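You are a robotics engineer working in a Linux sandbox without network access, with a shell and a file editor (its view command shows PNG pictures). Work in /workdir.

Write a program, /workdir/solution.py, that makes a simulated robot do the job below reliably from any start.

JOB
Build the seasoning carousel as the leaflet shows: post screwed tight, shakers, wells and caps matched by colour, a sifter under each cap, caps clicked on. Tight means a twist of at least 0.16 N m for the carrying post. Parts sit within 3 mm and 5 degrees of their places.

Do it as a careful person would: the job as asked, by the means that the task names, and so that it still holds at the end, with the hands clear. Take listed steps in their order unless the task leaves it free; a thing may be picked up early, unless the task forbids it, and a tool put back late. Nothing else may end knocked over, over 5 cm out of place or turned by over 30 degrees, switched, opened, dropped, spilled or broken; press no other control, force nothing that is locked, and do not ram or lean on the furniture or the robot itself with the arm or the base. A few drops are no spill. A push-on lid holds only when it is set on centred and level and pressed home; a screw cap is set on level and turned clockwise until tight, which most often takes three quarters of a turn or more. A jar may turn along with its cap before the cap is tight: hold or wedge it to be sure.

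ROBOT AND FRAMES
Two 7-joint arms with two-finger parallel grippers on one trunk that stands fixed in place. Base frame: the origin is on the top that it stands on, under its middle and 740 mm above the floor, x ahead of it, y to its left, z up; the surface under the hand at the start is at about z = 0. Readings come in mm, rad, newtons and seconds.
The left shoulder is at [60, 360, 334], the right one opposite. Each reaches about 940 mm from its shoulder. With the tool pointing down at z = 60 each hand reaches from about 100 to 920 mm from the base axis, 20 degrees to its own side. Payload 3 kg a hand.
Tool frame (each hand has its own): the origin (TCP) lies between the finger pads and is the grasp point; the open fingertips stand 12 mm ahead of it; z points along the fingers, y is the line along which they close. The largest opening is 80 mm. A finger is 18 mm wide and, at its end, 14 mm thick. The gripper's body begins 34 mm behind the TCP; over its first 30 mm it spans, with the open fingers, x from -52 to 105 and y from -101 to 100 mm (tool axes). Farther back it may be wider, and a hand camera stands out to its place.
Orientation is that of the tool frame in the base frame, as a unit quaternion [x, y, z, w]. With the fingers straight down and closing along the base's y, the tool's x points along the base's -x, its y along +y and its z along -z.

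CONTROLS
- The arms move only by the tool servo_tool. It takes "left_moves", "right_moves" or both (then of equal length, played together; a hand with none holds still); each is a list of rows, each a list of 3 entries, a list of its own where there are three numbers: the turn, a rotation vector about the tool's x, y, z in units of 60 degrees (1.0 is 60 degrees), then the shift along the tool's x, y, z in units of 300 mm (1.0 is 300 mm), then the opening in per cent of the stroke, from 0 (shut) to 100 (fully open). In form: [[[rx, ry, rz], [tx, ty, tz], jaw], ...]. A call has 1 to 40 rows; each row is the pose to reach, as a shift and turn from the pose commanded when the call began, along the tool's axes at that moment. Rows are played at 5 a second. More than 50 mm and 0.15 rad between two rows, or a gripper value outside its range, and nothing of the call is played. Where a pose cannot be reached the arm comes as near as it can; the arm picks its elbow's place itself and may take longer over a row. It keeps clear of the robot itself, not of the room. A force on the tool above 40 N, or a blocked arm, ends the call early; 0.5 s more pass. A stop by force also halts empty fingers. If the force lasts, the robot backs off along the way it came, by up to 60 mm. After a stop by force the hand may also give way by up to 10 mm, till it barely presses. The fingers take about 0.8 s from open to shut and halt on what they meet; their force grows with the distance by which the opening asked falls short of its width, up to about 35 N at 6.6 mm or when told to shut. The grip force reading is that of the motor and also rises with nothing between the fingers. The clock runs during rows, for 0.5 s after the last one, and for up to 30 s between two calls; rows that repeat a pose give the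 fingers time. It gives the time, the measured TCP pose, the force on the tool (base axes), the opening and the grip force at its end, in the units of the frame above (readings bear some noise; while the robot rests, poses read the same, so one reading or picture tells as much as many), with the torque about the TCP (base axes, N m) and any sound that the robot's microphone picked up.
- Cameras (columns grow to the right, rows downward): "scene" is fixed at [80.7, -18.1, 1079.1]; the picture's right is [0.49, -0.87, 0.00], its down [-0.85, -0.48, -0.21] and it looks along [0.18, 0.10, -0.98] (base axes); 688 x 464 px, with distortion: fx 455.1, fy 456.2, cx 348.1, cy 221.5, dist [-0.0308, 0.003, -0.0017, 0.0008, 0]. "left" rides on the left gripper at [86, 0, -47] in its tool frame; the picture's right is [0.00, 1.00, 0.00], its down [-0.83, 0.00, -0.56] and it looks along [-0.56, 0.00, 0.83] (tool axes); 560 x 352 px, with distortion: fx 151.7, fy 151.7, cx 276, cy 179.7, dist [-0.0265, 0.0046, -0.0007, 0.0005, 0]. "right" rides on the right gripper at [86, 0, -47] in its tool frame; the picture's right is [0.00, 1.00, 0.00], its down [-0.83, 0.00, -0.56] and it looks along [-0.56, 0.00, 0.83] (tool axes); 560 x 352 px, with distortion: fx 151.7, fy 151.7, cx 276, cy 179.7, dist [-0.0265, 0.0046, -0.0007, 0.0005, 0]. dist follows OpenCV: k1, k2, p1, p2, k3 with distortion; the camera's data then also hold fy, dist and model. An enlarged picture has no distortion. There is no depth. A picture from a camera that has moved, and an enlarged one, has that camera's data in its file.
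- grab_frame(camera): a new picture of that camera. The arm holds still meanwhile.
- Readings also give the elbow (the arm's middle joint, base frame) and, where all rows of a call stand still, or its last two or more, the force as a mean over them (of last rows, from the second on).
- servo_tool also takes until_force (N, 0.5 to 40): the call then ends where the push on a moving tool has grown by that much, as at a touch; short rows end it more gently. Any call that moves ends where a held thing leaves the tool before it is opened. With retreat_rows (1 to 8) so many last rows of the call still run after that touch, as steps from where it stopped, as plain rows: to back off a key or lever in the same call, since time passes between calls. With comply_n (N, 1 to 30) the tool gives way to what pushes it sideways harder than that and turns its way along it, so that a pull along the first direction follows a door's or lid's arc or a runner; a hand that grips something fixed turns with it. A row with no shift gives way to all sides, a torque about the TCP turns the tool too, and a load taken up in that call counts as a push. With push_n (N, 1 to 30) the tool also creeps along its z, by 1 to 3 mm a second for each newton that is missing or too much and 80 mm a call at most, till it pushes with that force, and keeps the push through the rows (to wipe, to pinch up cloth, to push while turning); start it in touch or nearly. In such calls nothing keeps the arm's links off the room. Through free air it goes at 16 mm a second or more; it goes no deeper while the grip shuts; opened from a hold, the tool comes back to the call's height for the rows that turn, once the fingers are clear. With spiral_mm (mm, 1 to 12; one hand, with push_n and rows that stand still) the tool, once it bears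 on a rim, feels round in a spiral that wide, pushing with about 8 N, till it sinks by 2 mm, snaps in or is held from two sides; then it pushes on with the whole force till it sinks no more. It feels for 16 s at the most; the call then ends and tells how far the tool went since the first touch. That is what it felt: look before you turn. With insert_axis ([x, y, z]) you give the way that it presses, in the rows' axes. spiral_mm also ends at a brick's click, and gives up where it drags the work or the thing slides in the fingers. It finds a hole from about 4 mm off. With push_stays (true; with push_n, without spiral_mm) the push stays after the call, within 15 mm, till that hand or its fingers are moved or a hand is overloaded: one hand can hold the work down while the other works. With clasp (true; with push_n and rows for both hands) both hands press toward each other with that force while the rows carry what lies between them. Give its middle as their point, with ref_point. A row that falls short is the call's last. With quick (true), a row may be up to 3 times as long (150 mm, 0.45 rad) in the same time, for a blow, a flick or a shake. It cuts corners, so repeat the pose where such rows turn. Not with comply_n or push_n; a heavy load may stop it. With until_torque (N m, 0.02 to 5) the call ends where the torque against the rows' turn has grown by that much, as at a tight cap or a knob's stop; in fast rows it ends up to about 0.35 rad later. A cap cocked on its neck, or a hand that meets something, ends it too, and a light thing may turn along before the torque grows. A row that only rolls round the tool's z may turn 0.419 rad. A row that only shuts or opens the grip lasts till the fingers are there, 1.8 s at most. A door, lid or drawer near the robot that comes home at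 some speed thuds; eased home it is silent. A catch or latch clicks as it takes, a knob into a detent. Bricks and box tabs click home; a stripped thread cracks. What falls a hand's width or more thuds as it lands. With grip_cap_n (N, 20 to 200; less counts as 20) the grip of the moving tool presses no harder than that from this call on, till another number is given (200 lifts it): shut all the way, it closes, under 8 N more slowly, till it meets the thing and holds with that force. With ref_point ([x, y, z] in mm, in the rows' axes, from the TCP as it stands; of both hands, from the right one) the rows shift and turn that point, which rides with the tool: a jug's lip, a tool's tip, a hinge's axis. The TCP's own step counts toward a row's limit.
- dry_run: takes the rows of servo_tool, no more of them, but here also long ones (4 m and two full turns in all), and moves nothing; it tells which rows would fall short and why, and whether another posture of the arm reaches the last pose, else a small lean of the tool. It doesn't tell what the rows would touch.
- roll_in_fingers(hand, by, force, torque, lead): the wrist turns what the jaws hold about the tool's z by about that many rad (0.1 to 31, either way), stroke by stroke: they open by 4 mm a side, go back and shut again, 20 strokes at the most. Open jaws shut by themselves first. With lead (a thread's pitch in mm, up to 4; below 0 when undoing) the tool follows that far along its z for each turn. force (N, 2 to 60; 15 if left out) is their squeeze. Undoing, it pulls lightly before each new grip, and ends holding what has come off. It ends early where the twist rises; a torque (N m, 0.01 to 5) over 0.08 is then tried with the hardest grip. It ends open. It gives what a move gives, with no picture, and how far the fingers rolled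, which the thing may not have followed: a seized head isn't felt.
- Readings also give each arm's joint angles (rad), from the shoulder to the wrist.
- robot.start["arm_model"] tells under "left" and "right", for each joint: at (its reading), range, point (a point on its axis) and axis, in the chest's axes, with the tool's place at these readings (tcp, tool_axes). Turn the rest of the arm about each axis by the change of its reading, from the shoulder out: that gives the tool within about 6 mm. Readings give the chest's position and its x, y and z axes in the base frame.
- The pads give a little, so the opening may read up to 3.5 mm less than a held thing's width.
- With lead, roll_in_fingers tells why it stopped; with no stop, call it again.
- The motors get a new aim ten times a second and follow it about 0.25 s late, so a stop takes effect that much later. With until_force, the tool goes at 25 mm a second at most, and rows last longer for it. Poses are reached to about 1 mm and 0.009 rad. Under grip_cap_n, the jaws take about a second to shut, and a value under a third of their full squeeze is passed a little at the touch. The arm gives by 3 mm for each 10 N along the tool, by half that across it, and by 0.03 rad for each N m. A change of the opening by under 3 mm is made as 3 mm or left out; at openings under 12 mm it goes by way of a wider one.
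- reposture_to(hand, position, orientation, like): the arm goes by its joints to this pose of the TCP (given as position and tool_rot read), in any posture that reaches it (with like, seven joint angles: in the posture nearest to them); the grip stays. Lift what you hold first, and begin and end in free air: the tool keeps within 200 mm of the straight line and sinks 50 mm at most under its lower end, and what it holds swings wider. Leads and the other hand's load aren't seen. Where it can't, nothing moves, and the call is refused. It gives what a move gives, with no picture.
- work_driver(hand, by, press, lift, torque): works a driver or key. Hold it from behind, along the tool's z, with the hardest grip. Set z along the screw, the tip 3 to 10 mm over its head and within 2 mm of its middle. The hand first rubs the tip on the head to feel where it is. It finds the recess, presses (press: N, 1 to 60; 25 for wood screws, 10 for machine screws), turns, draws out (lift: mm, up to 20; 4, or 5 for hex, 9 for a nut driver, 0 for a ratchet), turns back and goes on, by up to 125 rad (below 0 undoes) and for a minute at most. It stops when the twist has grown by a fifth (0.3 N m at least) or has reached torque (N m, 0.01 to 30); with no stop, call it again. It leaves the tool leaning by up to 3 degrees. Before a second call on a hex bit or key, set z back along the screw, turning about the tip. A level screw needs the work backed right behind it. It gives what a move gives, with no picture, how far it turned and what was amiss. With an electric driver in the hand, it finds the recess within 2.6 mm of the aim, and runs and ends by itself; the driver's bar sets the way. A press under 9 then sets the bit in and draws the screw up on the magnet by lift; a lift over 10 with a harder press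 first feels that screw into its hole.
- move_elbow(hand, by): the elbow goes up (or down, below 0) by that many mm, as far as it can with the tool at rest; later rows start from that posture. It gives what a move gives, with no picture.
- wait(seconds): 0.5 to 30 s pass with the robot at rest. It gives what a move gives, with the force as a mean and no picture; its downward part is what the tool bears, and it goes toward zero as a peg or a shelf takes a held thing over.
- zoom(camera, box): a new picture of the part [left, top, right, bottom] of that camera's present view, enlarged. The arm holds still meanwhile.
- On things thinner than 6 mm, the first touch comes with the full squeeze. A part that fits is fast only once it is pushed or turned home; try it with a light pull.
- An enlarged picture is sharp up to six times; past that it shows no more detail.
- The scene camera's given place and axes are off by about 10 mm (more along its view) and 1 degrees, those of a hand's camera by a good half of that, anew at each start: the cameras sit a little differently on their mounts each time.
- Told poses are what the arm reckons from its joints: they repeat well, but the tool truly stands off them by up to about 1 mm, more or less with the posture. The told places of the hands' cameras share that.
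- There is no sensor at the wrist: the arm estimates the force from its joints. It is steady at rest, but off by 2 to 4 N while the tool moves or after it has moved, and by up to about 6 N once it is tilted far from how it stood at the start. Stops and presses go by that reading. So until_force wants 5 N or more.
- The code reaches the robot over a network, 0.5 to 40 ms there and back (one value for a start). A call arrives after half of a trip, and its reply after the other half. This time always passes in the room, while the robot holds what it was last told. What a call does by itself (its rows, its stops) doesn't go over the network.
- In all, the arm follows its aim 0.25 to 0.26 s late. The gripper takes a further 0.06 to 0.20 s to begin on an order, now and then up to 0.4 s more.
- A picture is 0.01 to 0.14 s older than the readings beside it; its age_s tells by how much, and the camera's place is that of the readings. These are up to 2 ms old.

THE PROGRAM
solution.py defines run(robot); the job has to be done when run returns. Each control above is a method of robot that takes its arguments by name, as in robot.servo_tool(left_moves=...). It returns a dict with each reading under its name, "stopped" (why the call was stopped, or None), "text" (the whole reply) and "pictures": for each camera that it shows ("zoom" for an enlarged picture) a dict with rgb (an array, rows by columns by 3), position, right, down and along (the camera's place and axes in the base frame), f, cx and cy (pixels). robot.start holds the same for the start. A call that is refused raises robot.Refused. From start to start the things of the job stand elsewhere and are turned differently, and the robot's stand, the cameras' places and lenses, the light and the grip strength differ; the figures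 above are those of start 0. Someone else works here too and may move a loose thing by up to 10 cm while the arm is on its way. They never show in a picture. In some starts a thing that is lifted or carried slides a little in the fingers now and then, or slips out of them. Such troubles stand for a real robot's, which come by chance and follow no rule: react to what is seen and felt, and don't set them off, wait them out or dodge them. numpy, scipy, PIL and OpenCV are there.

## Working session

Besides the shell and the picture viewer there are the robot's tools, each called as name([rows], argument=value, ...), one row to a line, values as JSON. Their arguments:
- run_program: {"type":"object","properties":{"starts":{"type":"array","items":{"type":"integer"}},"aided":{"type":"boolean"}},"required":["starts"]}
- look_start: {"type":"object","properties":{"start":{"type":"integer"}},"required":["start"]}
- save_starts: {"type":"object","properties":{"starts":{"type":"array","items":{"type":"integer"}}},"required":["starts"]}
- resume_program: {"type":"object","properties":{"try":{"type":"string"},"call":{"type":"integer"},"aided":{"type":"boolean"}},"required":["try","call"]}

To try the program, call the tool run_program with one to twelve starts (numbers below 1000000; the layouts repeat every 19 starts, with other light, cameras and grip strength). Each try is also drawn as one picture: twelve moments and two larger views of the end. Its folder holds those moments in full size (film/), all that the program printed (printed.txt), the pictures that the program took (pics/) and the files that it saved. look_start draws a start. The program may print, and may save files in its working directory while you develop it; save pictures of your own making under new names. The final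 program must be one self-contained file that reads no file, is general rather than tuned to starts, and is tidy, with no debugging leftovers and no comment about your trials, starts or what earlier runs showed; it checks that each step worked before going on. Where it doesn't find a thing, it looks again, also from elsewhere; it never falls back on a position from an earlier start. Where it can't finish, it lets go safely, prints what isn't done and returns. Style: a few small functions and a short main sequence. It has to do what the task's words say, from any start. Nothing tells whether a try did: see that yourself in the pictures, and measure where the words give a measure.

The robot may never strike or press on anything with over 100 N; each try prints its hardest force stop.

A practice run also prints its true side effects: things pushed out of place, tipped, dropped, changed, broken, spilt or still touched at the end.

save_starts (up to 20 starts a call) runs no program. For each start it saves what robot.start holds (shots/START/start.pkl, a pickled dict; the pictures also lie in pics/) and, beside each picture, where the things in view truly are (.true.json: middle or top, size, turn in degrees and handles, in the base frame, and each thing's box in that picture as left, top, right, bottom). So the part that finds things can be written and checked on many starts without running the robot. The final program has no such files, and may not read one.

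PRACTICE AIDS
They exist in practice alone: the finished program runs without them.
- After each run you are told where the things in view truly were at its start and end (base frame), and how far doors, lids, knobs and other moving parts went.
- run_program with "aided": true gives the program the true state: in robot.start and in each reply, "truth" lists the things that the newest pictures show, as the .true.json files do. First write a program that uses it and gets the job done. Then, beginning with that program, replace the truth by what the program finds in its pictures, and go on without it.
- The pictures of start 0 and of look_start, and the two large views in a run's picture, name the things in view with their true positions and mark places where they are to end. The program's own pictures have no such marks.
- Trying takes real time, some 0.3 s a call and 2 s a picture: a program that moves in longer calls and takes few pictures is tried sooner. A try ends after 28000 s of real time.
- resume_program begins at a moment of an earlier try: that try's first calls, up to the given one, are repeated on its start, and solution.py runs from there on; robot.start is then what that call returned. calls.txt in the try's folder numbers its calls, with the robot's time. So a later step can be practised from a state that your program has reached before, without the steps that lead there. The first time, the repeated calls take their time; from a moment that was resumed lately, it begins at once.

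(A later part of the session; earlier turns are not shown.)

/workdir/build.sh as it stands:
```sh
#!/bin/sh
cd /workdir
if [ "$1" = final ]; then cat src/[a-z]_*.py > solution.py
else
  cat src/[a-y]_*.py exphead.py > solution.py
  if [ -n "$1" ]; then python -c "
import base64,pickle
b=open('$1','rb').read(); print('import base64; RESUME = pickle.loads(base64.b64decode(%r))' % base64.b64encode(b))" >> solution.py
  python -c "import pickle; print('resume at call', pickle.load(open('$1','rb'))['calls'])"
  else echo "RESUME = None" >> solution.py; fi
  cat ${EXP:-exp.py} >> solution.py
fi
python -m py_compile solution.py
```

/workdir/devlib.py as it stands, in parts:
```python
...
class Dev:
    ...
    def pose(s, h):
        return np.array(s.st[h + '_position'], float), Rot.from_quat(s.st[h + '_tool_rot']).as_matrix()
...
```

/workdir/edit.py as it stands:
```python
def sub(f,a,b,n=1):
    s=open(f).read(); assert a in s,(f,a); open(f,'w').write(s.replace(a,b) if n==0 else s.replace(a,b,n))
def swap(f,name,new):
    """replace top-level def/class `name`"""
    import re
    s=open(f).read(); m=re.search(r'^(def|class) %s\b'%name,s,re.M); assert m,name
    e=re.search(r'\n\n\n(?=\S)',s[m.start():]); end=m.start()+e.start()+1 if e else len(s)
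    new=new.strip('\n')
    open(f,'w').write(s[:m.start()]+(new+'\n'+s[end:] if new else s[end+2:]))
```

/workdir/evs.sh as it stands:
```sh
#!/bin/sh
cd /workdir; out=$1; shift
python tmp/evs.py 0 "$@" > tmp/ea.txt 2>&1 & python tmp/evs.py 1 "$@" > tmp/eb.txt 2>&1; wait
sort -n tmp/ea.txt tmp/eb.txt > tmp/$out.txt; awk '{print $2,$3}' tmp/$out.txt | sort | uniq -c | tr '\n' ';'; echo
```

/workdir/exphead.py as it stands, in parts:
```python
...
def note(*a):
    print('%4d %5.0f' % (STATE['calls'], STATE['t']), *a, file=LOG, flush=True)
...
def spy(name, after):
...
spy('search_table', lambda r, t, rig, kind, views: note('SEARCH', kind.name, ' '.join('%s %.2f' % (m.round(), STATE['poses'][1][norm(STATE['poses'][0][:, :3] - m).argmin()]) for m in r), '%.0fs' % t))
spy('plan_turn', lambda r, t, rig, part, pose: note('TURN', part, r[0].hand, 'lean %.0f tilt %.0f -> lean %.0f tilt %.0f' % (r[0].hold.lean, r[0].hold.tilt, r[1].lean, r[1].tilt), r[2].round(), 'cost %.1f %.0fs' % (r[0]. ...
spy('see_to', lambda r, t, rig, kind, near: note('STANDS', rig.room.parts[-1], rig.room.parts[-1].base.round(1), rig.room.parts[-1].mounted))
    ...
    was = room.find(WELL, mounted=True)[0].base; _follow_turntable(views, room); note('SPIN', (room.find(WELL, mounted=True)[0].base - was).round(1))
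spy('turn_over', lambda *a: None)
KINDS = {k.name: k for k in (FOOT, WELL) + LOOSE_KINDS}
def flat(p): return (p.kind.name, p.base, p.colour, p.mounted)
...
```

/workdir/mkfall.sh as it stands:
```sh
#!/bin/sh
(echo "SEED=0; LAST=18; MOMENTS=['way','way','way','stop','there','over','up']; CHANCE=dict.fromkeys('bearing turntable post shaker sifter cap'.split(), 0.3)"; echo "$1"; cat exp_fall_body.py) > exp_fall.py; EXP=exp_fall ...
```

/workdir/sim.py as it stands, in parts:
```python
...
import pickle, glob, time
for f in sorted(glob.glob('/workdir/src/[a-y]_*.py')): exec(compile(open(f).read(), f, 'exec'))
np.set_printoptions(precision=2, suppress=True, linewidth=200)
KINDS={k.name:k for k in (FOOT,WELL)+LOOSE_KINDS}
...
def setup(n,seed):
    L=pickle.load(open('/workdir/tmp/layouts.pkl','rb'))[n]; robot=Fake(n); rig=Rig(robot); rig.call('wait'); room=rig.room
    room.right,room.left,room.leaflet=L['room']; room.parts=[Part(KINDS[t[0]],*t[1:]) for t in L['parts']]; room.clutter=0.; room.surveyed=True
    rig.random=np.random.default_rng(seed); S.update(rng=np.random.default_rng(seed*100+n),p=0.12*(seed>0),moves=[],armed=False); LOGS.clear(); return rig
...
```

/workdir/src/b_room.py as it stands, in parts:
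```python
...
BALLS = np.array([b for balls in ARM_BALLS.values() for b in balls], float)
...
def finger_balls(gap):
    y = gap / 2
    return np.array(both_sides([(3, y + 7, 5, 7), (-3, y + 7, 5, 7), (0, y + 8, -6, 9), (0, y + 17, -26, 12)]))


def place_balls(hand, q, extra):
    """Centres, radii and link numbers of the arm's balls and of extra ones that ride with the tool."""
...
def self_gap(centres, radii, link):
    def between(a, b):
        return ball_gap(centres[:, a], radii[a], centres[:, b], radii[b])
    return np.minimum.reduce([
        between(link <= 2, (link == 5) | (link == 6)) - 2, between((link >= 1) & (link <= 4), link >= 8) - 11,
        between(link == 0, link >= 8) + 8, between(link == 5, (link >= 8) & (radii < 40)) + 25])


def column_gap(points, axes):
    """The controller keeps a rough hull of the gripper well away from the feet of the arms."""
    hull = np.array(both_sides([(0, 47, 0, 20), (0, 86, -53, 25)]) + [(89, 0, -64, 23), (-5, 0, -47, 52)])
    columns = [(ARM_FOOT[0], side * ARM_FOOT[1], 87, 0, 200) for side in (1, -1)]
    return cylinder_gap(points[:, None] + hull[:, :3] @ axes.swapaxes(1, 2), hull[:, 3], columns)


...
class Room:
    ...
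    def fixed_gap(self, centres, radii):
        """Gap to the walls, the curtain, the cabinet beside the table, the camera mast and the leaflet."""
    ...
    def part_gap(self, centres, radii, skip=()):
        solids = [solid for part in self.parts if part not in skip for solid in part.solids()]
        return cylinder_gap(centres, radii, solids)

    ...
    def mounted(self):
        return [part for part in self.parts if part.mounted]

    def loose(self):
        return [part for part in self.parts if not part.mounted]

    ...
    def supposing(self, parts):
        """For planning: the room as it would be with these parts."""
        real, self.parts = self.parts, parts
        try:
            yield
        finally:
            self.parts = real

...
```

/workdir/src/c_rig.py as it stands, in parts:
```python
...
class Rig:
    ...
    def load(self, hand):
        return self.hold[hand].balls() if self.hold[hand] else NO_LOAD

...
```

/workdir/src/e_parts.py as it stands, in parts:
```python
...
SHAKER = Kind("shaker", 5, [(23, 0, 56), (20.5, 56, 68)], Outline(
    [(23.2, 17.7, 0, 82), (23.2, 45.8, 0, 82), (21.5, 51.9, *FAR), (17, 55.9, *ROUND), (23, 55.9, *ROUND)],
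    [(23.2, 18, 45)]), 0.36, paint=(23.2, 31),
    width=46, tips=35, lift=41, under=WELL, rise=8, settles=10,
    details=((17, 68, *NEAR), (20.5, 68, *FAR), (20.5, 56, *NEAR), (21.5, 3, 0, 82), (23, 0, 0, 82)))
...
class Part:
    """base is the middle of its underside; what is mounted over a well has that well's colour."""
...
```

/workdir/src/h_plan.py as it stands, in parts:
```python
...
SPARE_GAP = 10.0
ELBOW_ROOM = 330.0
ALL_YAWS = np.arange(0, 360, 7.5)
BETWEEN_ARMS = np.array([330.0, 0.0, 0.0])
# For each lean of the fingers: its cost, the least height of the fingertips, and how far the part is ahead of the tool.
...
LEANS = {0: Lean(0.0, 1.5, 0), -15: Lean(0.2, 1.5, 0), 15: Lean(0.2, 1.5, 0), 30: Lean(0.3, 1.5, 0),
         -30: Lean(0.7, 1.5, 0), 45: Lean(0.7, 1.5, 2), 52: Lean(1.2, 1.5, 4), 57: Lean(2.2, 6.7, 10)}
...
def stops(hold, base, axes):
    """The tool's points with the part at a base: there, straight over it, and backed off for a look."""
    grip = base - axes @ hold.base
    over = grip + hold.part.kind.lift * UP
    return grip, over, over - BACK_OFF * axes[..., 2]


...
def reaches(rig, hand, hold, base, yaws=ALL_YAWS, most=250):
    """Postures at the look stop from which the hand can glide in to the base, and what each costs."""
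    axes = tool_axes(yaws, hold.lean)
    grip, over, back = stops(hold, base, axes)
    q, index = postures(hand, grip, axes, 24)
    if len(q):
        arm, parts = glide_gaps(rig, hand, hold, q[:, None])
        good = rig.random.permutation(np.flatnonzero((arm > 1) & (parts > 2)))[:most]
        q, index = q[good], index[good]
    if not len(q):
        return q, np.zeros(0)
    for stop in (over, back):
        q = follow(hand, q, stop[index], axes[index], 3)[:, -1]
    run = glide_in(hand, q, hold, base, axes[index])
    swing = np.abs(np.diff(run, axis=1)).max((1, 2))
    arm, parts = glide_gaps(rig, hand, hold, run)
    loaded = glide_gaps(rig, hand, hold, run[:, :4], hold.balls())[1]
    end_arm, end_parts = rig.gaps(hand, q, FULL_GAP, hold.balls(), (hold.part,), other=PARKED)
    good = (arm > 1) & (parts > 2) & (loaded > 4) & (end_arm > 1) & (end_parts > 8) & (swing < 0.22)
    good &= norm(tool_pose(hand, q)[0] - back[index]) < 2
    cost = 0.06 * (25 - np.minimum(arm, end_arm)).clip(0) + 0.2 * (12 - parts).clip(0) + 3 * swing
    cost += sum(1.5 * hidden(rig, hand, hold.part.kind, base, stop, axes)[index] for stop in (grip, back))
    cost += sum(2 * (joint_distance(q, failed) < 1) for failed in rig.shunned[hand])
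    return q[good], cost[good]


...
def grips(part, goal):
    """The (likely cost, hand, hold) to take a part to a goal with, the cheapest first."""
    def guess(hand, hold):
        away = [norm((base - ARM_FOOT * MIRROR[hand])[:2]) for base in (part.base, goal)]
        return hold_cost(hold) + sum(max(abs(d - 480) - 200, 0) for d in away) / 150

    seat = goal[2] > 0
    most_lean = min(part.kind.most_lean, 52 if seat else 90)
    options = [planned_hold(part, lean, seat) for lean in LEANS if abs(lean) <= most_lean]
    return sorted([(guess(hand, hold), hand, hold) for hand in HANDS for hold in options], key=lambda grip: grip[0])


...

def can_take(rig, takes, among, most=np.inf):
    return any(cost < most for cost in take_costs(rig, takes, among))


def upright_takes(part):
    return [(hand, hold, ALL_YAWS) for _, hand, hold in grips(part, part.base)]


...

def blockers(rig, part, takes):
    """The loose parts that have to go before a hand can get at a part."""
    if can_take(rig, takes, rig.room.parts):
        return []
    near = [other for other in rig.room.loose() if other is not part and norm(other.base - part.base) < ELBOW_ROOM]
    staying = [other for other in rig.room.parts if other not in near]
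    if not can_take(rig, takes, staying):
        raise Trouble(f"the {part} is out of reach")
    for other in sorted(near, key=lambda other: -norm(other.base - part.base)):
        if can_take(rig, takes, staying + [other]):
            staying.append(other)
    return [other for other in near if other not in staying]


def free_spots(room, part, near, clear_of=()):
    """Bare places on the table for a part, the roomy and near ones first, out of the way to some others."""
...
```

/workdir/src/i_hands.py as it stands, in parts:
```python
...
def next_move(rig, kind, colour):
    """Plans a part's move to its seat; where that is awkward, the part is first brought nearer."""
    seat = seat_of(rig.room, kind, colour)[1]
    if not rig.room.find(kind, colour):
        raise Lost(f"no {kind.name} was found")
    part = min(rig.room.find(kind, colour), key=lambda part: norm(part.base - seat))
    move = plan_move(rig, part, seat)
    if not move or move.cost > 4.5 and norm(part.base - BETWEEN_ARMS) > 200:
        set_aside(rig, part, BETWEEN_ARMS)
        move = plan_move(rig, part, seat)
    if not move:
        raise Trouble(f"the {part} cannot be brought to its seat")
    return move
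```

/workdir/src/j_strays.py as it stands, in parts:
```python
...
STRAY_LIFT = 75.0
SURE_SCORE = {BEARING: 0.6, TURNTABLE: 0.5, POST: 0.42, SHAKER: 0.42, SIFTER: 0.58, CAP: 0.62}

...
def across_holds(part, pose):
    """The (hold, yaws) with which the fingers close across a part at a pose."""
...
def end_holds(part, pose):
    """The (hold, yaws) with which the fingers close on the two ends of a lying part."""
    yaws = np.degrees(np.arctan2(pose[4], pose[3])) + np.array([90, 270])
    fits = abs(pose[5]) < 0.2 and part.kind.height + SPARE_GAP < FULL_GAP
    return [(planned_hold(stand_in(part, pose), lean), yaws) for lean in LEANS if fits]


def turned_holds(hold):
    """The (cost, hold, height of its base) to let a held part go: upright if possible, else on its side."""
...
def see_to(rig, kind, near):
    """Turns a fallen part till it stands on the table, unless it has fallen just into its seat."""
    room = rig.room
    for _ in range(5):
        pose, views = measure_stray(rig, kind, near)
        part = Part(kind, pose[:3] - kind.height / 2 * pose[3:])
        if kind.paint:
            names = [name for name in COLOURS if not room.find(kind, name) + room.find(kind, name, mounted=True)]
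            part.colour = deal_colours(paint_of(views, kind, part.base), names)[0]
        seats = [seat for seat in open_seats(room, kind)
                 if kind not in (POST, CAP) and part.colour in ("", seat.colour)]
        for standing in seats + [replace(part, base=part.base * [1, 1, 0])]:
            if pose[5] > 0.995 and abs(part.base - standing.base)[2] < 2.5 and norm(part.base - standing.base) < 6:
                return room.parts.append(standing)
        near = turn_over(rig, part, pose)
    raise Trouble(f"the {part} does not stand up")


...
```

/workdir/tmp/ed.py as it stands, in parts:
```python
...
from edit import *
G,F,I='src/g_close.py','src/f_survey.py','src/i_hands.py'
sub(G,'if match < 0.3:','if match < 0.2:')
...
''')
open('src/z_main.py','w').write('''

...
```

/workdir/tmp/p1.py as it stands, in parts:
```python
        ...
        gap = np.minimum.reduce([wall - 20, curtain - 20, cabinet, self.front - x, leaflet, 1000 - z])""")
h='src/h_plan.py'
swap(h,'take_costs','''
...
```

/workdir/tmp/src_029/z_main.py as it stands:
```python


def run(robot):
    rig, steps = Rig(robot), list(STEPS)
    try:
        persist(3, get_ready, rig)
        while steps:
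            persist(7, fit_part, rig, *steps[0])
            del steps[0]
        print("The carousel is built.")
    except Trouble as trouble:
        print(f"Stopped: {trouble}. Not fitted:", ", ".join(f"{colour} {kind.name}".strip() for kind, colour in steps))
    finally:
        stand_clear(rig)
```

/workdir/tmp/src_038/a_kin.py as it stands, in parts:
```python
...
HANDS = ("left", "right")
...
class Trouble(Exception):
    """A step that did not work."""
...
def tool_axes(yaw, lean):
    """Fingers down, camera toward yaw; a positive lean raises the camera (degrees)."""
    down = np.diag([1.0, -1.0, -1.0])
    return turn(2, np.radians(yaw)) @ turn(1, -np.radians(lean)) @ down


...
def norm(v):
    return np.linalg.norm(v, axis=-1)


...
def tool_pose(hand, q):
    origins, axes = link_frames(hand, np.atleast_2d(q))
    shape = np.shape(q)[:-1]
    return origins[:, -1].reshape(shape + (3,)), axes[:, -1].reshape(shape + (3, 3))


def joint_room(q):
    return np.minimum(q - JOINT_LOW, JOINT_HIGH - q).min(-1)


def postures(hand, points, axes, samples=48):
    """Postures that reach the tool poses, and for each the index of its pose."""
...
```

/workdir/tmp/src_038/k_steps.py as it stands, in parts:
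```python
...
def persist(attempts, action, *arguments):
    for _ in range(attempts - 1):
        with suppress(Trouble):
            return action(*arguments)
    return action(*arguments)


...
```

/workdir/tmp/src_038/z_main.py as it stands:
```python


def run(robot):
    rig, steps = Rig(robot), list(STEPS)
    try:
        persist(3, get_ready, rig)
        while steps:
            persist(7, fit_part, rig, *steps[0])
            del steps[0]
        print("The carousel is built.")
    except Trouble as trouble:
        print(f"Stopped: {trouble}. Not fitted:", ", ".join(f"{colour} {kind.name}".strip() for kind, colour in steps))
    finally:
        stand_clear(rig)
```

```bash
cd /workdir && python - <<'EOF'
import sys; sys.path.insert(0,'/workdir')
from edit import *
sub('src/h_plan.py',"for lean in LEANS if abs(lean) <= most_lean]","for lean in LEANS if -30 < lean and abs(lean) <= most_lean]")
EOF
cat > tmp/why2.py <<'EOF'
import sys; A=sys.argv[1:]; sys.argv=['x']
exec(open('/workdir/sim.py').read().split("if __name__")[0])
cases=pickle.load(open('/workdir/tmp/cases.pkl','rb'))
for i in map(int,A):
    c=cases[i]; rig=setup(c['n'],0); room=rig.room; room.parts=[Part(KINDS[t[0]],*t[1:]) for t in c['parts'] if t[3]]; kind=KINDS[c['kind']]; pose=c['pose']
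    part=Part(kind,pose[:3]-kind.height/2*pose[3:])
    takes=[(h,*w) for w in [*across_holds(part,pose),*end_holds(part,pose)] for h in HANDS] if pose[5]<.9 else upright_takes(part)
    best=[]
    for hand,hold,yaws in takes:
        axes=tool_axes(yaws,hold.lean); q,ix=postures(hand,stops(hold,hold.part.base,axes)[0],axes,24)
        if not len(q): continue
        ce,r,l=place_balls(hand,q,finger_balls(hold.part.kind.width+10)); m=l>=3; body=np.arange(len(l))<len(BALLS)
        G=np.array([self_gap(ce,r,l)-14,column_gap(*tool_pose(hand,q))-14,400*(joint_room(q)-.03),room.fixed_gap(ce[:,m],r[m]),(ce[:,m&body,2]-r[m&body]).min(1),room.part_gap(ce[:,l>=5],r[l>=5])])
        k=G.min(0).argmax(); best.append((G[:,k].min(),hand,hold.lean,yaws[ix[k]],G[:,k],'E' if hold.part.kind.width!=kind.width else ''))
    b=max(best,key=lambda b:b[0]); print(i,kind.name,pose[:2].round(),'%.0f %s lean %d yaw %.0f'%b[:4],b[5],'self col joint fixed table parts',b[4].round())
EOF
python tmp/why2.py $(grep FAIL tmp/ev1.txt | cut -d' ' -f1) | sed 's/  */ /g; s/\[ /[/g'
```

```text
19 cap [150. -339.] -23 left lean 57 yaw 201 E self col joint fixed table parts [45. -17. 267. 101. 27. -23.]
21 cap [113. -452.] -2 right lean 57 yaw 120 self col joint fixed table parts [24. -2. 62. 142. 2. 140.]
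28 shaker [466. -79.] -7 left lean 57 yaw 298 E self col joint fixed table parts [38. 294. 4. -7. 9. 41.]
31 cap [321. -304.] 2 right lean 52 yaw 105 self col joint fixed table parts [52. 64. 117. 74. 4. 2.]
33 post [193. -33.] 10 left lean 45 yaw 67 self col joint fixed table parts [17. 118. 83. 10. 13. 177.]
39 sifter [220. 230.] -2 right lean 52 yaw -22 self col joint fixed table parts [18. 11. 98. 19. 4. -2.]
40 sifter [251. 267.] -3 right lean 45 yaw 300 self col joint fixed table parts [34. 15. 154. 6. 12. -3.]
41 sifter [177. 279.] -12 right lean -15 yaw 322 self col joint fixed table parts [22. -4. 370. 2. 36. -12.]
45 cap [98. 265.] -8 left lean 57 yaw 104 E self col joint fixed table parts [16. -7. 54. -3. 27. -8.]
56 sifter [245. 263.] -3 right lean 45 yaw 308 self col joint fixed table parts [34. 21. 181. 26. 12. -3.]
74 bearing [156. -313.] -2 left lean 57 yaw 210 self col joint fixed table parts [45. -2. 143. 163. 2. 164.]
75 post [343. -63.] -8 left lean 57 yaw 25 self col joint fixed table parts [34. 165. 362. -1. 3. -8.]
95 sifter [139. 283.] -27 right lean 45 yaw 105 self col joint fixed table parts [34. -27. 11. 95. 12. -21.]
97 cap [429. 94.] -9 left lean 57 yaw 128 self col joint fixed table parts [20. 327. 24. -9. 6. 47.]
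107 sifter [207. 213.] 3 right lean 52 yaw 345 self col joint fixed table parts [22. 10. 32. 14. 3. 3.]
115 shaker [354. -72.] -4 left lean 30 yaw 165 E self col joint fixed table parts [63. 231. 417. 2. 55. -4.]
118 shaker [369. 147.] 2 left lean 57 yaw 298 E self col joint fixed table parts [17. 166. 62. 2. 23. 234.]
121 cap [184. -257.] -17 left lean 0 yaw 354 self col joint fixed table parts [18. -17. 157. 93. 60. -8.]
130 sifter [159. 379.] -8 left lean 57 yaw -172 self col joint fixed table parts [18. -8. 55. 108. 3. 15.]
153 sifter [152. 216.] 4 right lean 0 yaw 308 self col joint fixed table parts [20. 13. 383. 8. 48. 4.]
162 shaker [361. -81.] -0 left lean 0 yaw 47 self col joint fixed table parts [29. 265. 317. -0. 58. 10.]
166 cap [167. -304.] -25 left lean -15 yaw 30 self col joint fixed table parts [20. -25. 242. 116. 36. -21.]
187 shaker [439. 38.] -3 left lean 0 yaw 202 self col joint fixed table parts [66. 304. 288. -3. 58. 24.]
188 sifter [140. -34.] -2 left lean 30 yaw 169 self col joint fixed table parts [63. 128. 234. -1. 34. -2.]
189 cap [107. -439.] -17 right lean 57 yaw 120 self col joint fixed table parts [10. -17. -3. 76. 2. 225.]
190 cap [158. -220.] -2 right lean 30 yaw -142 self col joint fixed table parts [23. -2. 28. 10. 39. 1.]
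196 shaker [497. 485.] -0 left lean 57 yaw 293 E self col joint fixed table parts [66. 239. 274. -0. 23. 206.]
213 sifter [189. -134.] 9 right lean 45 yaw 15 self col joint fixed table parts [20. 48. 16. 19. 13. 9.]
224 sifter [163. 335.] -16 right lean 57 yaw 188 self col joint fixed table parts [45. -12. 105. 64. 2. -16.]
```

```bash
cd /workdir && cat > tmp/p1.py <<'EOF'
import sys; sys.path.insert(0,'/workdir')
from edit import *
h='src/h_plan.py'
sub(h,"ELBOW_ROOM = 330.0\n","ELBOW_ROOM = 330.0\nLEEWAY, TIGHT = 7.0, 30.0  # how far the arm may use up its margins as a last resort, and what that costs\n")
sub(h,"""        good = rig.random.permutation(np.flatnonzero((arm > 1) & (parts > 2)))[:most]
""","""        good = rig.random.permutation(np.flatnonzero((arm > -LEEWAY) & (parts > 2)))
        good = good[np.argsort(arm[good] < 1, kind="stable")[:most]]
""")
sub(h,"""    good = (arm > 1) & (parts > 2) & (loaded > 4) & (end_arm > 1) & (end_parts > 8) & (swing < 0.22)
""","""    arm = np.minimum(arm, end_arm)
    good = (arm > -LEEWAY) & (parts > 2) & (loaded > 4) & (end_parts > 8) & (swing < 0.22)
""")
sub(h,"""    cost = 0.06 * (25 - np.minimum(arm, end_arm)).clip(0) + 0.2""","""    cost = 0.06 * (25 - arm).clip(0) + (arm < 1) * (TIGHT - arm) + 0.2""")
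swap(h,'blockers','''
def blockers(rig, part, takes):
    """The loose parts that have to go before a hand can get at a part."""
    if can_take(rig, takes, rig.room.parts, TIGHT):
        return []
    near = [other for other in rig.room.loose() if other is not part and norm(other.base - part.base) < ELBOW_ROOM]
    staying = [other for other in rig.room.parts if other not in near]
    most = TIGHT if can_take(rig, takes, staying, TIGHT) else np.inf
    if not can_take(rig, takes, staying, most):
        raise Trouble(f"the {part} is out of reach")
    for other in sorted(near, key=lambda other: -norm(other.base - part.base)):
        if can_take(rig, takes, staying + [other], most):
            staying.append(other)
    return [other for other in near if other not in staying]
''')
sub(h,"def can_take(rig, takes, among, most=np.inf):","def can_take(rig, takes, among, most):")
sub('src/i_hands.py',"    if not move or move.cost > 4.5 and norm(part.base - BETWEEN_ARMS) > 200:","    if not move or move.cost > (4.5 if norm(part.base - BETWEEN_ARMS) > 200 else TIGHT):")
EOF
python tmp/p1.py; F=$(grep FAIL tmp/ev1.txt | cut -d' ' -f1); time ./evs.sh ev2 $F; sed 's/  */ /g; s/\[ /[/' tmp/ev2.txt
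```

```text
      1 bearing ok;      8 cap FAIL;      1 cap ok;      2 post FAIL;      2 shaker FAIL;      4 shaker ok;      9 sifter FAIL;      2 sifter ok;
19 cap FAIL part n1 [150. -339.] tilt 90 yaw -69 0s from foot 198
21 cap ok None n1 [113. -452.] tilt 0 yaw 0 a 3s from foot 306
28 shaker FAIL leaflet n2 [466. -79.] tilt 90 yaw 28 0s from foot 211
31 cap FAIL part n2 [321. -304.] tilt 180 yaw -180 7s from foot 95
33 post FAIL None n3 [193. -33.] tilt 90 yaw -113 4s from foot 249
39 sifter FAIL part n3 [220. 230.] tilt 180 yaw -180 6s from foot 91
40 sifter FAIL part n3 [251. 267.] tilt 0 yaw 0 4s from foot 91
41 sifter FAIL None n3 [177. 279.] tilt 0 yaw 0 3s from foot 153
45 cap FAIL None n3 [98. 265.] tilt 90 yaw -166 0s from foot 217
56 sifter FAIL part n4 [245. 263.] tilt 0 yaw 0 4s from foot 91
74 bearing ok None n6 [156. -313.] tilt 0 yaw 0 aa 11s from foot 381
75 post FAIL part n6 [343. -63.] tilt 90 yaw -155 0s from foot 112
95 sifter FAIL None n7 [139. 283.] tilt 0 yaw 0 3s from foot 187
97 cap FAIL None n7 [429. 94.] tilt 90 yaw 128 0s from foot 159
107 sifter FAIL None n8 [207. 213.] tilt 0 yaw 0 4s from foot 95
115 shaker FAIL None n9 [354. -72.] tilt 90 yaw -105 0s from foot 148
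118 shaker ok leaflet n9 [369. 147.] tilt 90 yaw 28 Et 5s from foot 363
121 cap FAIL part n9 [184. -257.] tilt 90 yaw 174 0s from foot 124
130 sifter FAIL None n10 [159. 379.] tilt 180 yaw -180 4s from foot 236
153 sifter ok None n12 [152. 216.] tilt 0 yaw 0 1s from foot 148
162 shaker ok None n13 [361. -81.] tilt 90 yaw 47 t 1s from foot 143
166 cap FAIL None n13 [167. -304.] tilt 0 yaw 0 2s from foot 163
187 shaker ok leaflet n15 [439. 38.] tilt 90 yaw 22 tt 3s from foot 203
188 sifter FAIL None n15 [140. -34.] tilt 90 yaw -19 1s from foot 177
189 cap FAIL part n15 [107. -439.] tilt 0 yaw 0 2s from foot 381
190 cap FAIL None n15 [158. -220.] tilt 90 yaw -142 0s from foot 180
196 shaker ok leaflet n16 [497. 485.] tilt 90 yaw 23 Et 3s from foot 355
213 sifter ok None n17 [189. -134.] tilt 180 yaw -180 tt 20s from foot 114
224 sifter FAIL None n18 [163. 335.] tilt 0 yaw 0 2s from foot 199
real	0m49.646s
user	1m19.770s
sys	0m15.561s
```

```bash
cd /workdir && cat > tmp/why3.py <<'EOF'
import sys; A=sys.argv[1:]; sys.argv=['x']
exec(open('/workdir/sim.py').read().split("if __name__")[0])
cases=pickle.load(open('/workdir/tmp/cases.pkl','rb'))
for i in map(int,A):
    c=cases[i]; rig=setup(c['n'],0); room=rig.room; room.parts=[Part(KINDS[t[0]],*t[1:]) for t in c['parts']]; kind=KINDS[c['kind']]; pose=c['pose']
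    part=Part(kind,pose[:3]-kind.height/2*pose[3:]); print(i,pose,[(str(p),p.base[:2].round()) for p in room.parts if norm(p.base-pose[:3])<130])
    spots=free_spots(room,part,(pose[:3]*[1,1,0]+BETWEEN_ARMS)/2)[:3]; print(spots)
    for hold,yaws in [*across_holds(part,pose),*end_holds(part,pose)]:
        with room.supposing(room.mounted()): m=[len(reaches(rig,h,hold,hold.part.base,yaws)[0]) for h in HANDS]
        n=[len(reaches(rig,h,hold,hold.part.base,yaws)[0]) for h in HANDS]
        if any(m): print(' lean',hold.lean,'yaw',yaws.round(),m,n,[(round(t.lean),round(t.tilt),round(z)) for _,t,z in turned_holds(hold)])
EOF
python tmp/why3.py 33 188 190 | sed 's/  */ /g; s/\[ /[/g; s/array//g'
```

```text
33 [192.66 -33.16 16. -0.39 -0.92 0. ] [('red cap', ([258., 36.])), ('green cap', ([142., -30.]))]
[([280., -64., 0.]), ([340., -24., 0.]), ([380., -84., 0.])]
 lean 0 yaw [-113.] [1, 0] [0, 0] [(90, 0, 0), (90, 0, 0), (90, 0, 0), (0, 90, 16)]
 lean -15 yaw [-113.] [3, 0] [0, 0] [(75, 0, 0), (75, 0, 0), (75, 0, 0), (-15, 90, 16)]
 lean 0 yaw [67.] [6, 0] [0, 0] [(0, -90, 16)]
 lean 15 yaw [67.] [3, 0] [0, 0] [(15, -90, 16)]
188 [139.67 -33.54 20.5 0.95 -0.32 0. ] [('black shaker', ([253., -62.])), ('black well', ([253., -62.]))]
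[([220., 72., 0.]), ([300., 92., 0.]), ([340., 152., 0.])]
190 [157.91 -220.3 25. -0.79 -0.61 0. ] [('green shaker', ([239., -139.])), ('green well', ([239., -139.]))]
[([220., 72., 0.]), ([300., 92., 0.]), ([360., -308., 0.])]
```

```bash
cd /workdir && python - <<'EOF'
import sys; sys.path.insert(0,'/workdir')
from edit import *
sub('src/h_plan.py',"postures(hand, grip, axes, 24)","postures(hand, grip, axes, max(24, 96 // len(yaws)))")
s=open('exphead.py').read()
s=s.replace("spy('turn_over', lambda *a: None)","spy('turn_over', lambda *a: None)\nspy('blockers', lambda r, t, rig, part, takes: r and note('BLOCK', part, [str(p) for p in r], '%.0fs' % t))")
s=s.replace("note('TURN', part, r[0].hand,","note('TURN', part, r[0].hand, 'w%d' % r[1].part.kind.width,")
open('exphead.py','w').write(s)
EOF
./build.sh
```

```text
(no output)
```

run_program(starts=[1007], aided=true)

```text
start 1007: the program ran to its end; ended at 2157 s after 1246 calls; force stops 0; side effects: none; picture: runs/040_start1007/film.png
truly, at the start (base frame, mm): thrust bearing middle [306.0, -245.0, 5.0], turned -78.0 degrees; turntable middle [380.0, -25.0, 15.0], turned -70.0 degrees; salt shaker middle [410.0, 364.0, 34.0], turned -75.0 degrees; sifter middle [116.0, 247.0, 8.0], turned -111.0 degrees; sugar shaker middle [315.0, 650.0, 34.0], turned -108.0 degrees; sifter middle [188.0, 262.0, 8.0], turned -74.0 degrees; chilli shaker middle [294.0, 331.0, 34.0], turned -97.0 degrees; sifter middle [167.0, 460.0, 8.0], turned -95.0 degrees; pepper shaker middle [370.0, 579.0, 34.0], turned -92.0 degrees; sifter middle [300.0, 541.0, 8.0], turned -82.0 degrees; cumin shaker middle [292.0, 442.0, 34.0], turned -85.0 degrees; carrying post middle [390.0, -247.0, 54.0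], turned -66.0 degrees; shaker cap middle [123.0, -189.0, 11.0], turned -85.0 degrees; shaker cap middle [128.0, 101.0, 11.0], turned -90.0 degrees; shaker cap middle [132.0, -7.0, 11.0], turned -95.0 degrees; shaker cap middle [218.0, -213.0, 11.0], turned -122.0 degrees
truly, at the end (base frame, mm): turntable middle [301.0, 191.0, 40.0], turned -60.0 degrees; salt shaker middle [244.0, 156.0, 67.0], turned -140.0 degrees; sugar shaker middle [315.0, 126.0, 67.0], turned 168.0 degrees; chilli shaker middle [369.0, 183.0, 67.0], turned 116.0 degrees; pepper shaker middle [329.0, 251.0, 67.0], turned -152.0 degrees; sifter middle [250.0, 236.0, 101.0], turned -76.0 degrees; cumin shaker middle [250.0, 236.0, 67.0], turned 108.0 degrees; carrying post middle [301.0, 191.0, 110.0], turned 10.0 degrees; shaker cap middle [244.0, 156.0, 101.0], turned 153.0 degrees; shaker cap middle [315.0, 126.0, 101.0], turned 179.0 degrees; shaker cap middle [369.0, 183.0, 101.0], turned -164.0 degrees; shaker cap middle [329.0, 251.0, 101.0], turned -120.0 degrees; shaker cap middle [250.0, 236.0, 101.0], turned 2.0 degrees
done
```

```bash
cd /workdir && ./lg.sh 040 170 - | head -80
```

```text
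== 040_start1007
134 STEP 1 turntable
153 servo_tool right {} [200.3 258.1 84.8] F [0. 0.1 0.1] w 0.0 stopped in row 4 (right hand): the held thing left the tool; the commanded pose is now the measured one
188 STRAY sifter [196.2 257.7 7.7] tilt 6 score 0.79 #11 TRUE [197.0, 258.0, 8.0] tilt 0 23s
188 TURN sifter right w41 lean -15 tilt -6 -> lean -21 tilt -0 [220. 12. 0.] cost 1.1 2s
200 lower [-0.8 -0.5 1.6] w 39.8
221 STRAY sifter [219. 11.8 7.7] tilt 2 score 0.83 #13 TRUE [219.0, 12.0, 8.0] tilt 0 21s
221 STANDS sifter [219.2 11.9 0.] False
307 STEP 3 shaker blue
329 servo_tool left {} [419.4 347.3 158.3] F [0. 1.6 -1.8] w 11.6 stopped in row 6 (left hand): the held thing left the tool; the commanded pose is now the measured one
379 SEARCH shaker [381. 314. 23.] 0.51 16s
399 STRAY shaker [380.6 314.6 22.4] tilt 90 score 0.67 #36 TRUE [380.0, 315.0, 23.0] tilt 90 42s
399 BLOCK blue shaker ['red shaker'] 2s
415 reposture_to left [302.6 561. 154.4] F [-1.1 2.3 0.] w 0.0 stopped (left hand): the held thing left the tool; the commanded pose is now the measured one
415 !! fit_part the left arm stopped on its way: stopped (left hand): the held thing left the tool; the commanded pose is now the measured one
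479 STRAY sifter [104.5 678.6 7.3] tilt 1 score 0.81 #41 TRUE [105.0, 679.0, 8.0] tilt 0 30s
479 STANDS sifter [104.6 678.7 -0.] False
479 SEARCH shaker [381. 315. 25.] 0.50 [347. 527. 24.] 0.34 [736. -45. 27.] 0.31 18s
498 STRAY shaker [380.6 314.5 23.] tilt 90 score 0.61 #43 TRUE [380.0, 315.0, 23.0] tilt 90 40s
498 TURN blue shaker right w46 lean 0 tilt 90 -> lean 80 tilt 10 [400. 12. 4.] cost 3.1 1s
541 STRAY shaker [400.6 10.7 34.5] tilt 1 score 0.60 #45 TRUE [401.0, 12.0, 34.0] tilt 0 31s
541 STANDS blue shaker [400.1 10.1 0.] False
541 SEARCH shaker [381. 315. 24.] 0.51 [347. 528. 23.] 0.35 [736. -47. 27.] 0.30 19s
557 poor shaker [390.18 303. 35.5 0.45 0.66 -0.61] -0.20 TRUE [292.0, 442.0, 34.0] tilt 0
557 poor shaker [379.26 308.44 33.83 0.4 0.7 -0.58] -0.20 TRUE [292.0, 442.0, 34.0] tilt 0
576 STRAY shaker [348.2 527.4 23.3] tilt 89 score 0.47 #47 TRUE [348.0, 528.0, 23.0] tilt 90 31s
576 TURN red shaker left w68 lean 0 tilt 0 -> lean 0 tilt 0 [380. 372. 0.] cost 2.1 1s
607 STRAY shaker [387.6 374.5 23.1] tilt 90 score 0.52 #49 TRUE [387.0, 375.0, 23.0] tilt 90 18s
607 TURN red shaker left w46 lean -15 tilt 90 -> lean 75 tilt 0 [400. 412. 0.] cost 3.2 2s
644 STRAY shaker [400.8 412.2 33.5] tilt 1 score 0.67 #51 TRUE [401.0, 412.0, 34.0] tilt 0 24s
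644 STANDS red shaker [400.6 411.9 -0.] False
858 STEP 10 sifter red
914 lower [1.6 -0.2 0.3] w 39.4
954 STEP 12 sifter green
969 reposture_to left [334.5 684.6 160.9] F [-1.1 1.5 -0.5] w 0.0 heard: thud | stopped (left hand): the held thing left the tool; the commanded pose is now the measured one
969 !! fit_part the left arm stopped on its way: stopped (left hand): the held thing left the tool; the commanded pose is now the measured one
1003 STRAY sifter [381.6 734.8 6.8] tilt 177 score 0.87 #124 26s
1003 TURN sifter left w41 lean -30 tilt 177 -> lean 71 tilt 76 [360. 372. 37.] cost 3.5 5s
1037 STRAY sifter [342. 394.3 7.1] tilt 2 score 0.80 #126 TRUE [342.0, 394.0, 8.0] tilt 0 26s
1037 STANDS sifter [341.9 394.6 -0.] False
1138 STEP 15 cap red
1162 lower [1.5 0.5 0.4] w 49.2
1204 STEP 17 cap green
1232 lower [-0.8 1.6 1.3] w 48.8
1241 DONE
```

```bash
cd /workdir; grep -h "poor shaker" runs/03*/log.txt runs/040*/log.txt | sed 's/  */ /g' | awk -F']' '{print $2}' | awk '{printf "%s ", $1}'; echo; grep -h "STRAY shaker" runs/03*/log.txt runs/040*/log.txt | grep -o "score [0-9.]*" | cut -d' ' -f2 | sort | tr '\n' ' '; echo; python - <<'EOF'
import glob,re
for f in sorted(glob.glob('/workdir/runs/*/log.txt')):
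    L=open(f).read().split('\n')
    if any(' FALL ' in l for l in L): continue
    ref=None
    for l in L:
        m=re.match(r' *(\d+) +(\d+) +(.*)',l)
        if not m: continue
        if m.group(3).startswith('ref'): ref=m
        if 'held thing left' in l and '!!' not in l and ref:
            print(f.split('/')[-2],ref.group(3).split('#')[0],'calls',int(m.group(1))-int(ref.group(1)),'s',int(m.group(2))-int(ref.group(2)),re.sub(' +',' ',m.group(3))[:60])
EOF
```

```text
-0.20 -0.20 
0.47 0.52 0.54 0.55 0.55 0.57 0.57 0.60 0.60 0.61 0.63 0.63 0.64 0.66 0.67 0.67 0.74 0.74 0.77 
029_start125 ref bearing 117  calls 5 s 8 reposture_to left [371.2 46. 169.9] F [ 0.7 -1. -0.5] T [ 0.
029_start126 ref bearing 107  calls 1 s 2 servo_tool right {} [ 323. -219. 45.7] F [-0.1 1.1 1. ] T [-
029_start126 ref sifter 93  calls 12 s 15 servo_tool right {} [242.9 225.4 140.2] F [-0.1 1.7 0.9] T [
029_start130 ref sifter 89  calls 2 s 3 servo_tool right {} [ 519.4 -184.5 97.3] F [ 0. 0.2 -0.1] T 
038_start125 ref sifter 72  calls 3 s 4 reposture_to right [390.3 45.7 130.8] F [-0.7 -1.4 1. ] T [ 
038_start126 ref green shaker 238  calls 2 s 4 servo_tool right {} [313.3 341.6 160.9] F [-1. 3.5 0.4] T [-
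038_start126 ref blue cap 71  calls 2 s 3 servo_tool left {} [ 194.8 -170.4 125. ] F [-0.7 0.4 0.1] T 
038_start126 ref green cap 64  calls 3 s 5 reposture_to right [354.3 -15.1 179.2] F [-1.9 0.8 2.2] T [-
038_start130 ref sifter 89  calls 7 s 11 servo_tool right {'until_force': 12.0} [260.4 -23.9 35.7] F 
038_start130 ref blue shaker 216  calls 2 s 3 servo_tool left {} [367.9 466.4 135.8] F [-2.1 -0.3 -0.9] T 
038_start2 ref blue cap 46  calls 2 s 2 servo_tool right {} [ 145.6 -593.7 55. ] F [ 0.4 -0.8 0.8] T
040_start1007 ref sifter 92  calls 2 s 2 servo_tool right {} [200.3 258.1 84.8] F [0. 0.1 0.1] T [0.0
040_start1007 ref blue shaker 205  calls 2 s 3 servo_tool left {} [419.4 347.3 158.3] F [ 0. 1.6 -1.8] T [ 
040_start1007 ref red shaker 225  calls 3 s 5 reposture_to left [302.6 561. 154.4] F [-1.1 2.3 0. ] T [ 0.
040_start1007 ref sifter 88  calls 4 s 6 reposture_to left [334.5 684.6 160.9] F [-1.1 1.5 -0.5] T [0
```

```bash
cd /workdir && cat > tmp/p1.py <<'EOF'
import sys; sys.path.insert(0,'/workdir')
from edit import *
j='src/j_strays.py'
sub(j,"POST: 0.42, SHAKER: 0.42,","POST: 0.38, SHAKER: 0.38,")
sub(j,"""            if pose[5] > 0.995 and abs(part.base - standing.base)[2] < 2.5 and norm(part.base - standing.base) < 6:
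""","""            off = np.abs(part.base - standing.base)
            if pose[5] > (0.995 if standing.mounted else 0.985) and off[2] < 2.5 and norm(off) < 6:
""")
sub('src/z_main.py',"persist(7,","persist(10,")
for f in ('exp.py','exp_fall_body.py'): sub(f,"persist(7,","persist(10,")
EOF
python tmp/p1.py; ./mkfall.sh "SEED=11; MOMENTS=['way','way','way','stop','stop','stop','up','there']; CHANCE=dict(bearing=.4,turntable=.2,post=.5,shaker=.4,sifter=.25,cap=.25)"
```

```text
(no output)
```

run_program(starts=[62,67,72,66], aided=true)

```text
start 62: the program ran to its end; ended at 3285 s after 2008 calls; force stops 0; side effects: none; picture: runs/041_start62/film.png
truly, at the start (base frame, mm): thrust bearing middle [327.0, -239.0, 5.0], turned -108.0 degrees; turntable middle [380.0, -25.0, 15.0], turned -70.0 degrees; salt shaker middle [396.0, 498.0, 34.0], turned -93.0 degrees; sifter middle [162.0, 233.0, 8.0], turned -92.0 degrees; sugar shaker middle [386.0, 609.0, 34.0], turned -86.0 degrees; sifter middle [290.0, 360.0, 8.0], turned -117.0 degrees; chilli shaker middle [380.0, 318.0, 34.0], turned -87.0 degrees; sifter middle [128.0, 448.0, 8.0], turned -80.0 degrees; pepper shaker middle [314.0, 528.0, 34.0], turned -100.0 degrees; sifter middle [235.0, 469.0, 8.0], turned -56.0 degrees; cumin shaker middle [428.0, 403.0, 34.0], turned -96.0 degrees; sifter middle [264.0, 636.0, 8.0], turned -102.0 degrees; carrying post middle [493.0, -201.0, 54.0], turned -92.0 degrees; shaker cap middle [165.0, 160.0, 11.0], turned -76.0 degrees; shaker cap middle [216.0, 58.0, 11.0], turned -88.0 degrees; shaker cap middle [244.0, -214.0, 11.0], turned -110.0 degrees
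truly, at the end (base frame, mm): turntable middle [300.0, 190.0, 40.0], turned -54.0 degrees; salt shaker middle [245.0, 151.0, 67.0], turned -111.0 degrees; sifter middle [321.0, 127.0, 101.0], turned -62.0 degrees; sugar shaker middle [321.0, 127.0, 67.0], turned 167.0 degrees; sifter middle [245.0, 151.0, 101.0], turned -95.0 degrees; chilli shaker middle [367.0, 189.0, 67.0], turned -53.0 degrees; sifter middle [116.0, 435.0, 8.0], turned -40.0 degrees; pepper shaker middle [322.0, 254.0, 67.0], turned -100.0 degrees; sifter middle [366.0, 189.0, 101.0], turned -51.0 degrees; cumin shaker middle [245.0, 229.0, 67.0], turned 137.0 degrees; sifter middle [322.0, 254.0, 101.0], turned -117.0 degrees; carrying post middle [300.0, 190.0, 110.0], turned -34.0 degrees; shaker cap middle [110.0, -140.0, 11.0], turned -83.0 degrees; shaker cap middle [165.0, 160.0, 11.0], turned -76.0 degrees; shaker cap middle [216.0, 58.0, 11.0], turned -88.0 degrees; shaker cap middle [244.0, -214.0, 11.0], turned -110.0 degrees
failed

start 67: the program ran to its end; ended at 2094 s after 1228 calls; force stops 0; side effects: none; picture: runs/041_start67/film.png
truly, at the start (base frame, mm): thrust bearing middle [338.0, -195.0, 5.0], turned -98.0 degrees; turntable middle [437.0, -29.0, 15.0], turned -92.0 degrees; salt shaker middle [312.0, 465.0, 34.0], turned -102.0 degrees; sifter middle [163.0, 297.0, 8.0], turned -98.0 degrees; sugar shaker middle [434.0, 655.0, 34.0], turned -126.0 degrees; sifter middle [183.0, 379.0, 8.0], turned -87.0 degrees; chilli shaker middle [303.0, 324.0, 34.0], turned -96.0 degrees; sifter middle [143.0, 452.0, 8.0], turned -101.0 degrees; pepper shaker middle [313.0, 589.0, 34.0], turned -112.0 degrees; sifter middle [125.0, 535.0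, 8.0], turned -61.0 degrees; cumin shaker middle [307.0, 395.0, 34.0], turned -105.0 degrees; sifter middle [216.0, 613.0, 8.0], turned -81.0 degrees; carrying post middle [511.0, -185.0, 54.0], turned -111.0 degrees; shaker cap middle [224.0, -178.0, 11.0], turned -80.0 degrees; shaker cap middle [116.0, 169.0, 11.0], turned -116.0 degrees; shaker cap middle [142.0, 27.0, 11.0], turned -88.0 degrees
truly, at the end (base frame, mm): turntable middle [302.0, 189.0, 40.0], turned -63.0 degrees; salt shaker middle [243.0, 159.0, 67.0], turned 123.0 degrees; sugar shaker middle [312.0, 123.0, 67.0], turned -163.0 degrees; chilli shaker middle [368.0, 178.0, 67.0], turned -119.0 degrees; pepper shaker middle [333.0, 250.0, 67.0], turned -123.0 degrees; cumin shaker middle [255.0, 238.0, 67.0], turned 105.0 degrees; carrying post middle [302.0, 189.0, 110.0], turned -47.0 degrees; shaker cap middle [243.0, 159.0, 101.0], turned 41.0 degrees; shaker cap middle [312.0, 123.0, 101.0], turned -140.0 degrees; shaker cap middle [368.0, 178.0, 101.0], turned -75.0 degrees; shaker cap middle [333.0, 250.0, 101.0], turned -137.0 degrees; shaker cap middle [255.0, 238.0, 101.0], turned 49.0 degrees
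done

start 72: the program ran to its end; ended at 1776 s after 1020 calls; force stops 0; side effects: none; picture: runs/041_start72/film.png
truly, at the start (base frame, mm): thrust bearing middle [304.0, -514.0, 5.0], turned -74.0 degrees; turntable middle [399.0, -336.0, 15.0], turned -78.0 degrees; salt shaker middle [410.0, 156.0, 34.0], turned -79.0 degrees; sifter middle [136.0, -85.0, 8.0], turned -99.0 degrees; sugar shaker middle [336.0, 369.0, 34.0], turned -84.0 degrees; sifter middle [117.0, 75.0, 8.0], turned -79.0 degrees; chilli shaker middle [394.0, 28.0, 34.0], turned -75.0 degrees; sifter middle [342.0, 153.0, 8.0], turned -102.0 degrees; pepper shaker middle [329.0, 226.0, 34.0], turned -64.0 degrees; sifter middle [145.0, 234.0, 8.0], turned -120.0 degrees; cumin shaker middle [313.0, 61.0, 34.0], turned -76.0 degrees; sifter middle [175.0, 317.0, 8.0], turned -99.0 degrees; carrying post middle [397.0, -534.0, 54.0], turned -81.0 degrees; shaker cap middle [108.0, -478.0, 11.0], turned -100.0 degrees; shaker cap middle [165.0, -227.0, 11.0], turned -111.0 degrees; shaker cap middle [236.0, -315.0, 11.0], turned -91.0 degrees
truly, at the end (base frame, mm): turntable middle [299.0, -110.0, 40.0], turned -3.0 degrees; salt shaker middle [295.0, -177.0, 67.0], turned -138.0 degrees; sifter middle [136.0, -85.0, 8.0], turned -99.0 degrees; sugar shaker middle [362.0, -134.0, 67.0], turned 152.0 degrees; sifter middle [117.0, 75.0, 8.0], turned -79.0 degrees; chilli shaker middle [340.0, -58.0, 67.0], turned -112.0 degrees; sifter middle [336.0, 188.0, 8.0], turned -147.0 degrees; pepper shaker middle [263.0, -54.0, 67.0], turned 78.0 degrees; sifter middle [145.0, 234.0, 8.0], turned -120.0 degrees; cumin shaker middle [233.0, -128.0, 66.0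], turned -25.0 degrees; sifter middle [175.0, 317.0, 8.0], turned -99.0 degrees; carrying post middle [299.0, -110.0, 110.0], turned -34.0 degrees; shaker cap middle [108.0, -478.0, 11.0], turned -100.0 degrees; shaker cap middle [165.0, -227.0, 11.0], turned -111.0 degrees; shaker cap middle [236.0, -315.0, 11.0], turned -91.0 degrees; shaker cap middle [149.0, -569.0, 11.0], turned -74.0 degrees
failed

start 66: the program ran to its end; ended at 3589 s after 2284 calls; force stops 0; side effects: none; picture: runs/041_start66/film.png
truly, at the start (base frame, mm): thrust bearing middle [306.0, -612.0, 5.0], turned -94.0 degrees; turntable middle [426.0, -457.0, 15.0], turned -90.0 degrees; salt shaker middle [344.0, 81.0, 34.0], turned -99.0 degrees; sifter middle [168.0, -181.0, 8.0], turned -93.0 degrees; sugar shaker middle [424.0, 227.0, 34.0], turned -107.0 degrees; sifter middle [203.0, -21.0, 8.0], turned -59.0 degrees; chilli shaker middle [316.0, -74.0, 34.0], turned -86.0 degrees; sifter middle [114.0, 58.0, 8.0], turned -78.0 degrees; pepper shaker middle [345.0, 182.0, 34.0], turned -71.0 degrees; sifter middle [135.0, 138.0, 8.0], turned -68.0 degrees; cumin shaker middle [296.0, 10.0, 34.0], turned -79.0 degrees; sifter middle [239.0, 101.0, 8.0], turned -73.0 degrees; carrying post middle [413.0, -612.0, 54.0], turned -97.0 degrees; shaker cap middle [217.0, -331.0, 11.0], turned -111.0 degrees; shaker cap middle [283.0, -416.0, 11.0], turned -91.0 degrees; leaflet middle [507.0, -47.0, 133.0], turned -87.0 degrees
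truly, at the end (base frame, mm): turntable middle [301.0, -212.0, 40.0], turned -47.0 degrees; salt shaker middle [251.0, -258.0, 67.0], turned -174.0 degrees; sifter middle [313.0, -146.0, 101.0], turned -154.0 degrees; sugar shaker middle [329.0, -272.0, 67.0], turned 170.0 degrees; sifter middle [251.0, -258.0, 101.0], turned 27.0 degrees; chilli shaker middle [367.0, -203.0, 67.0], turned -94.0 degrees; sifter middle [329.0, -272.0, 101.0], turned -48.0 degrees; pepper shaker middle [314.0, -147.0, 67.0], turned 110.0 degrees; sifter middle [367.0, -203.0, 101.0], turned -24.0 degrees; cumin shaker middle [242.0, -179.0, 67.0], turned -168.0 degrees; sifter middle [395.0, -150.0, 8.0], turned 78.0 degrees; carrying post middle [300.0, -211.0, 110.0], turned -31.0 degrees; shaker cap middle [119.0, -508.0, 11.0], turned -108.0 degrees; shaker cap middle [279.0, -604.0, 11.0], turned -14.0 degrees; shaker cap middle [283.0, -416.0, 11.0], turned -91.0 degrees; shaker cap middle [188.0, -685.0, 11.0], turned -88.0 degrees
failed
```

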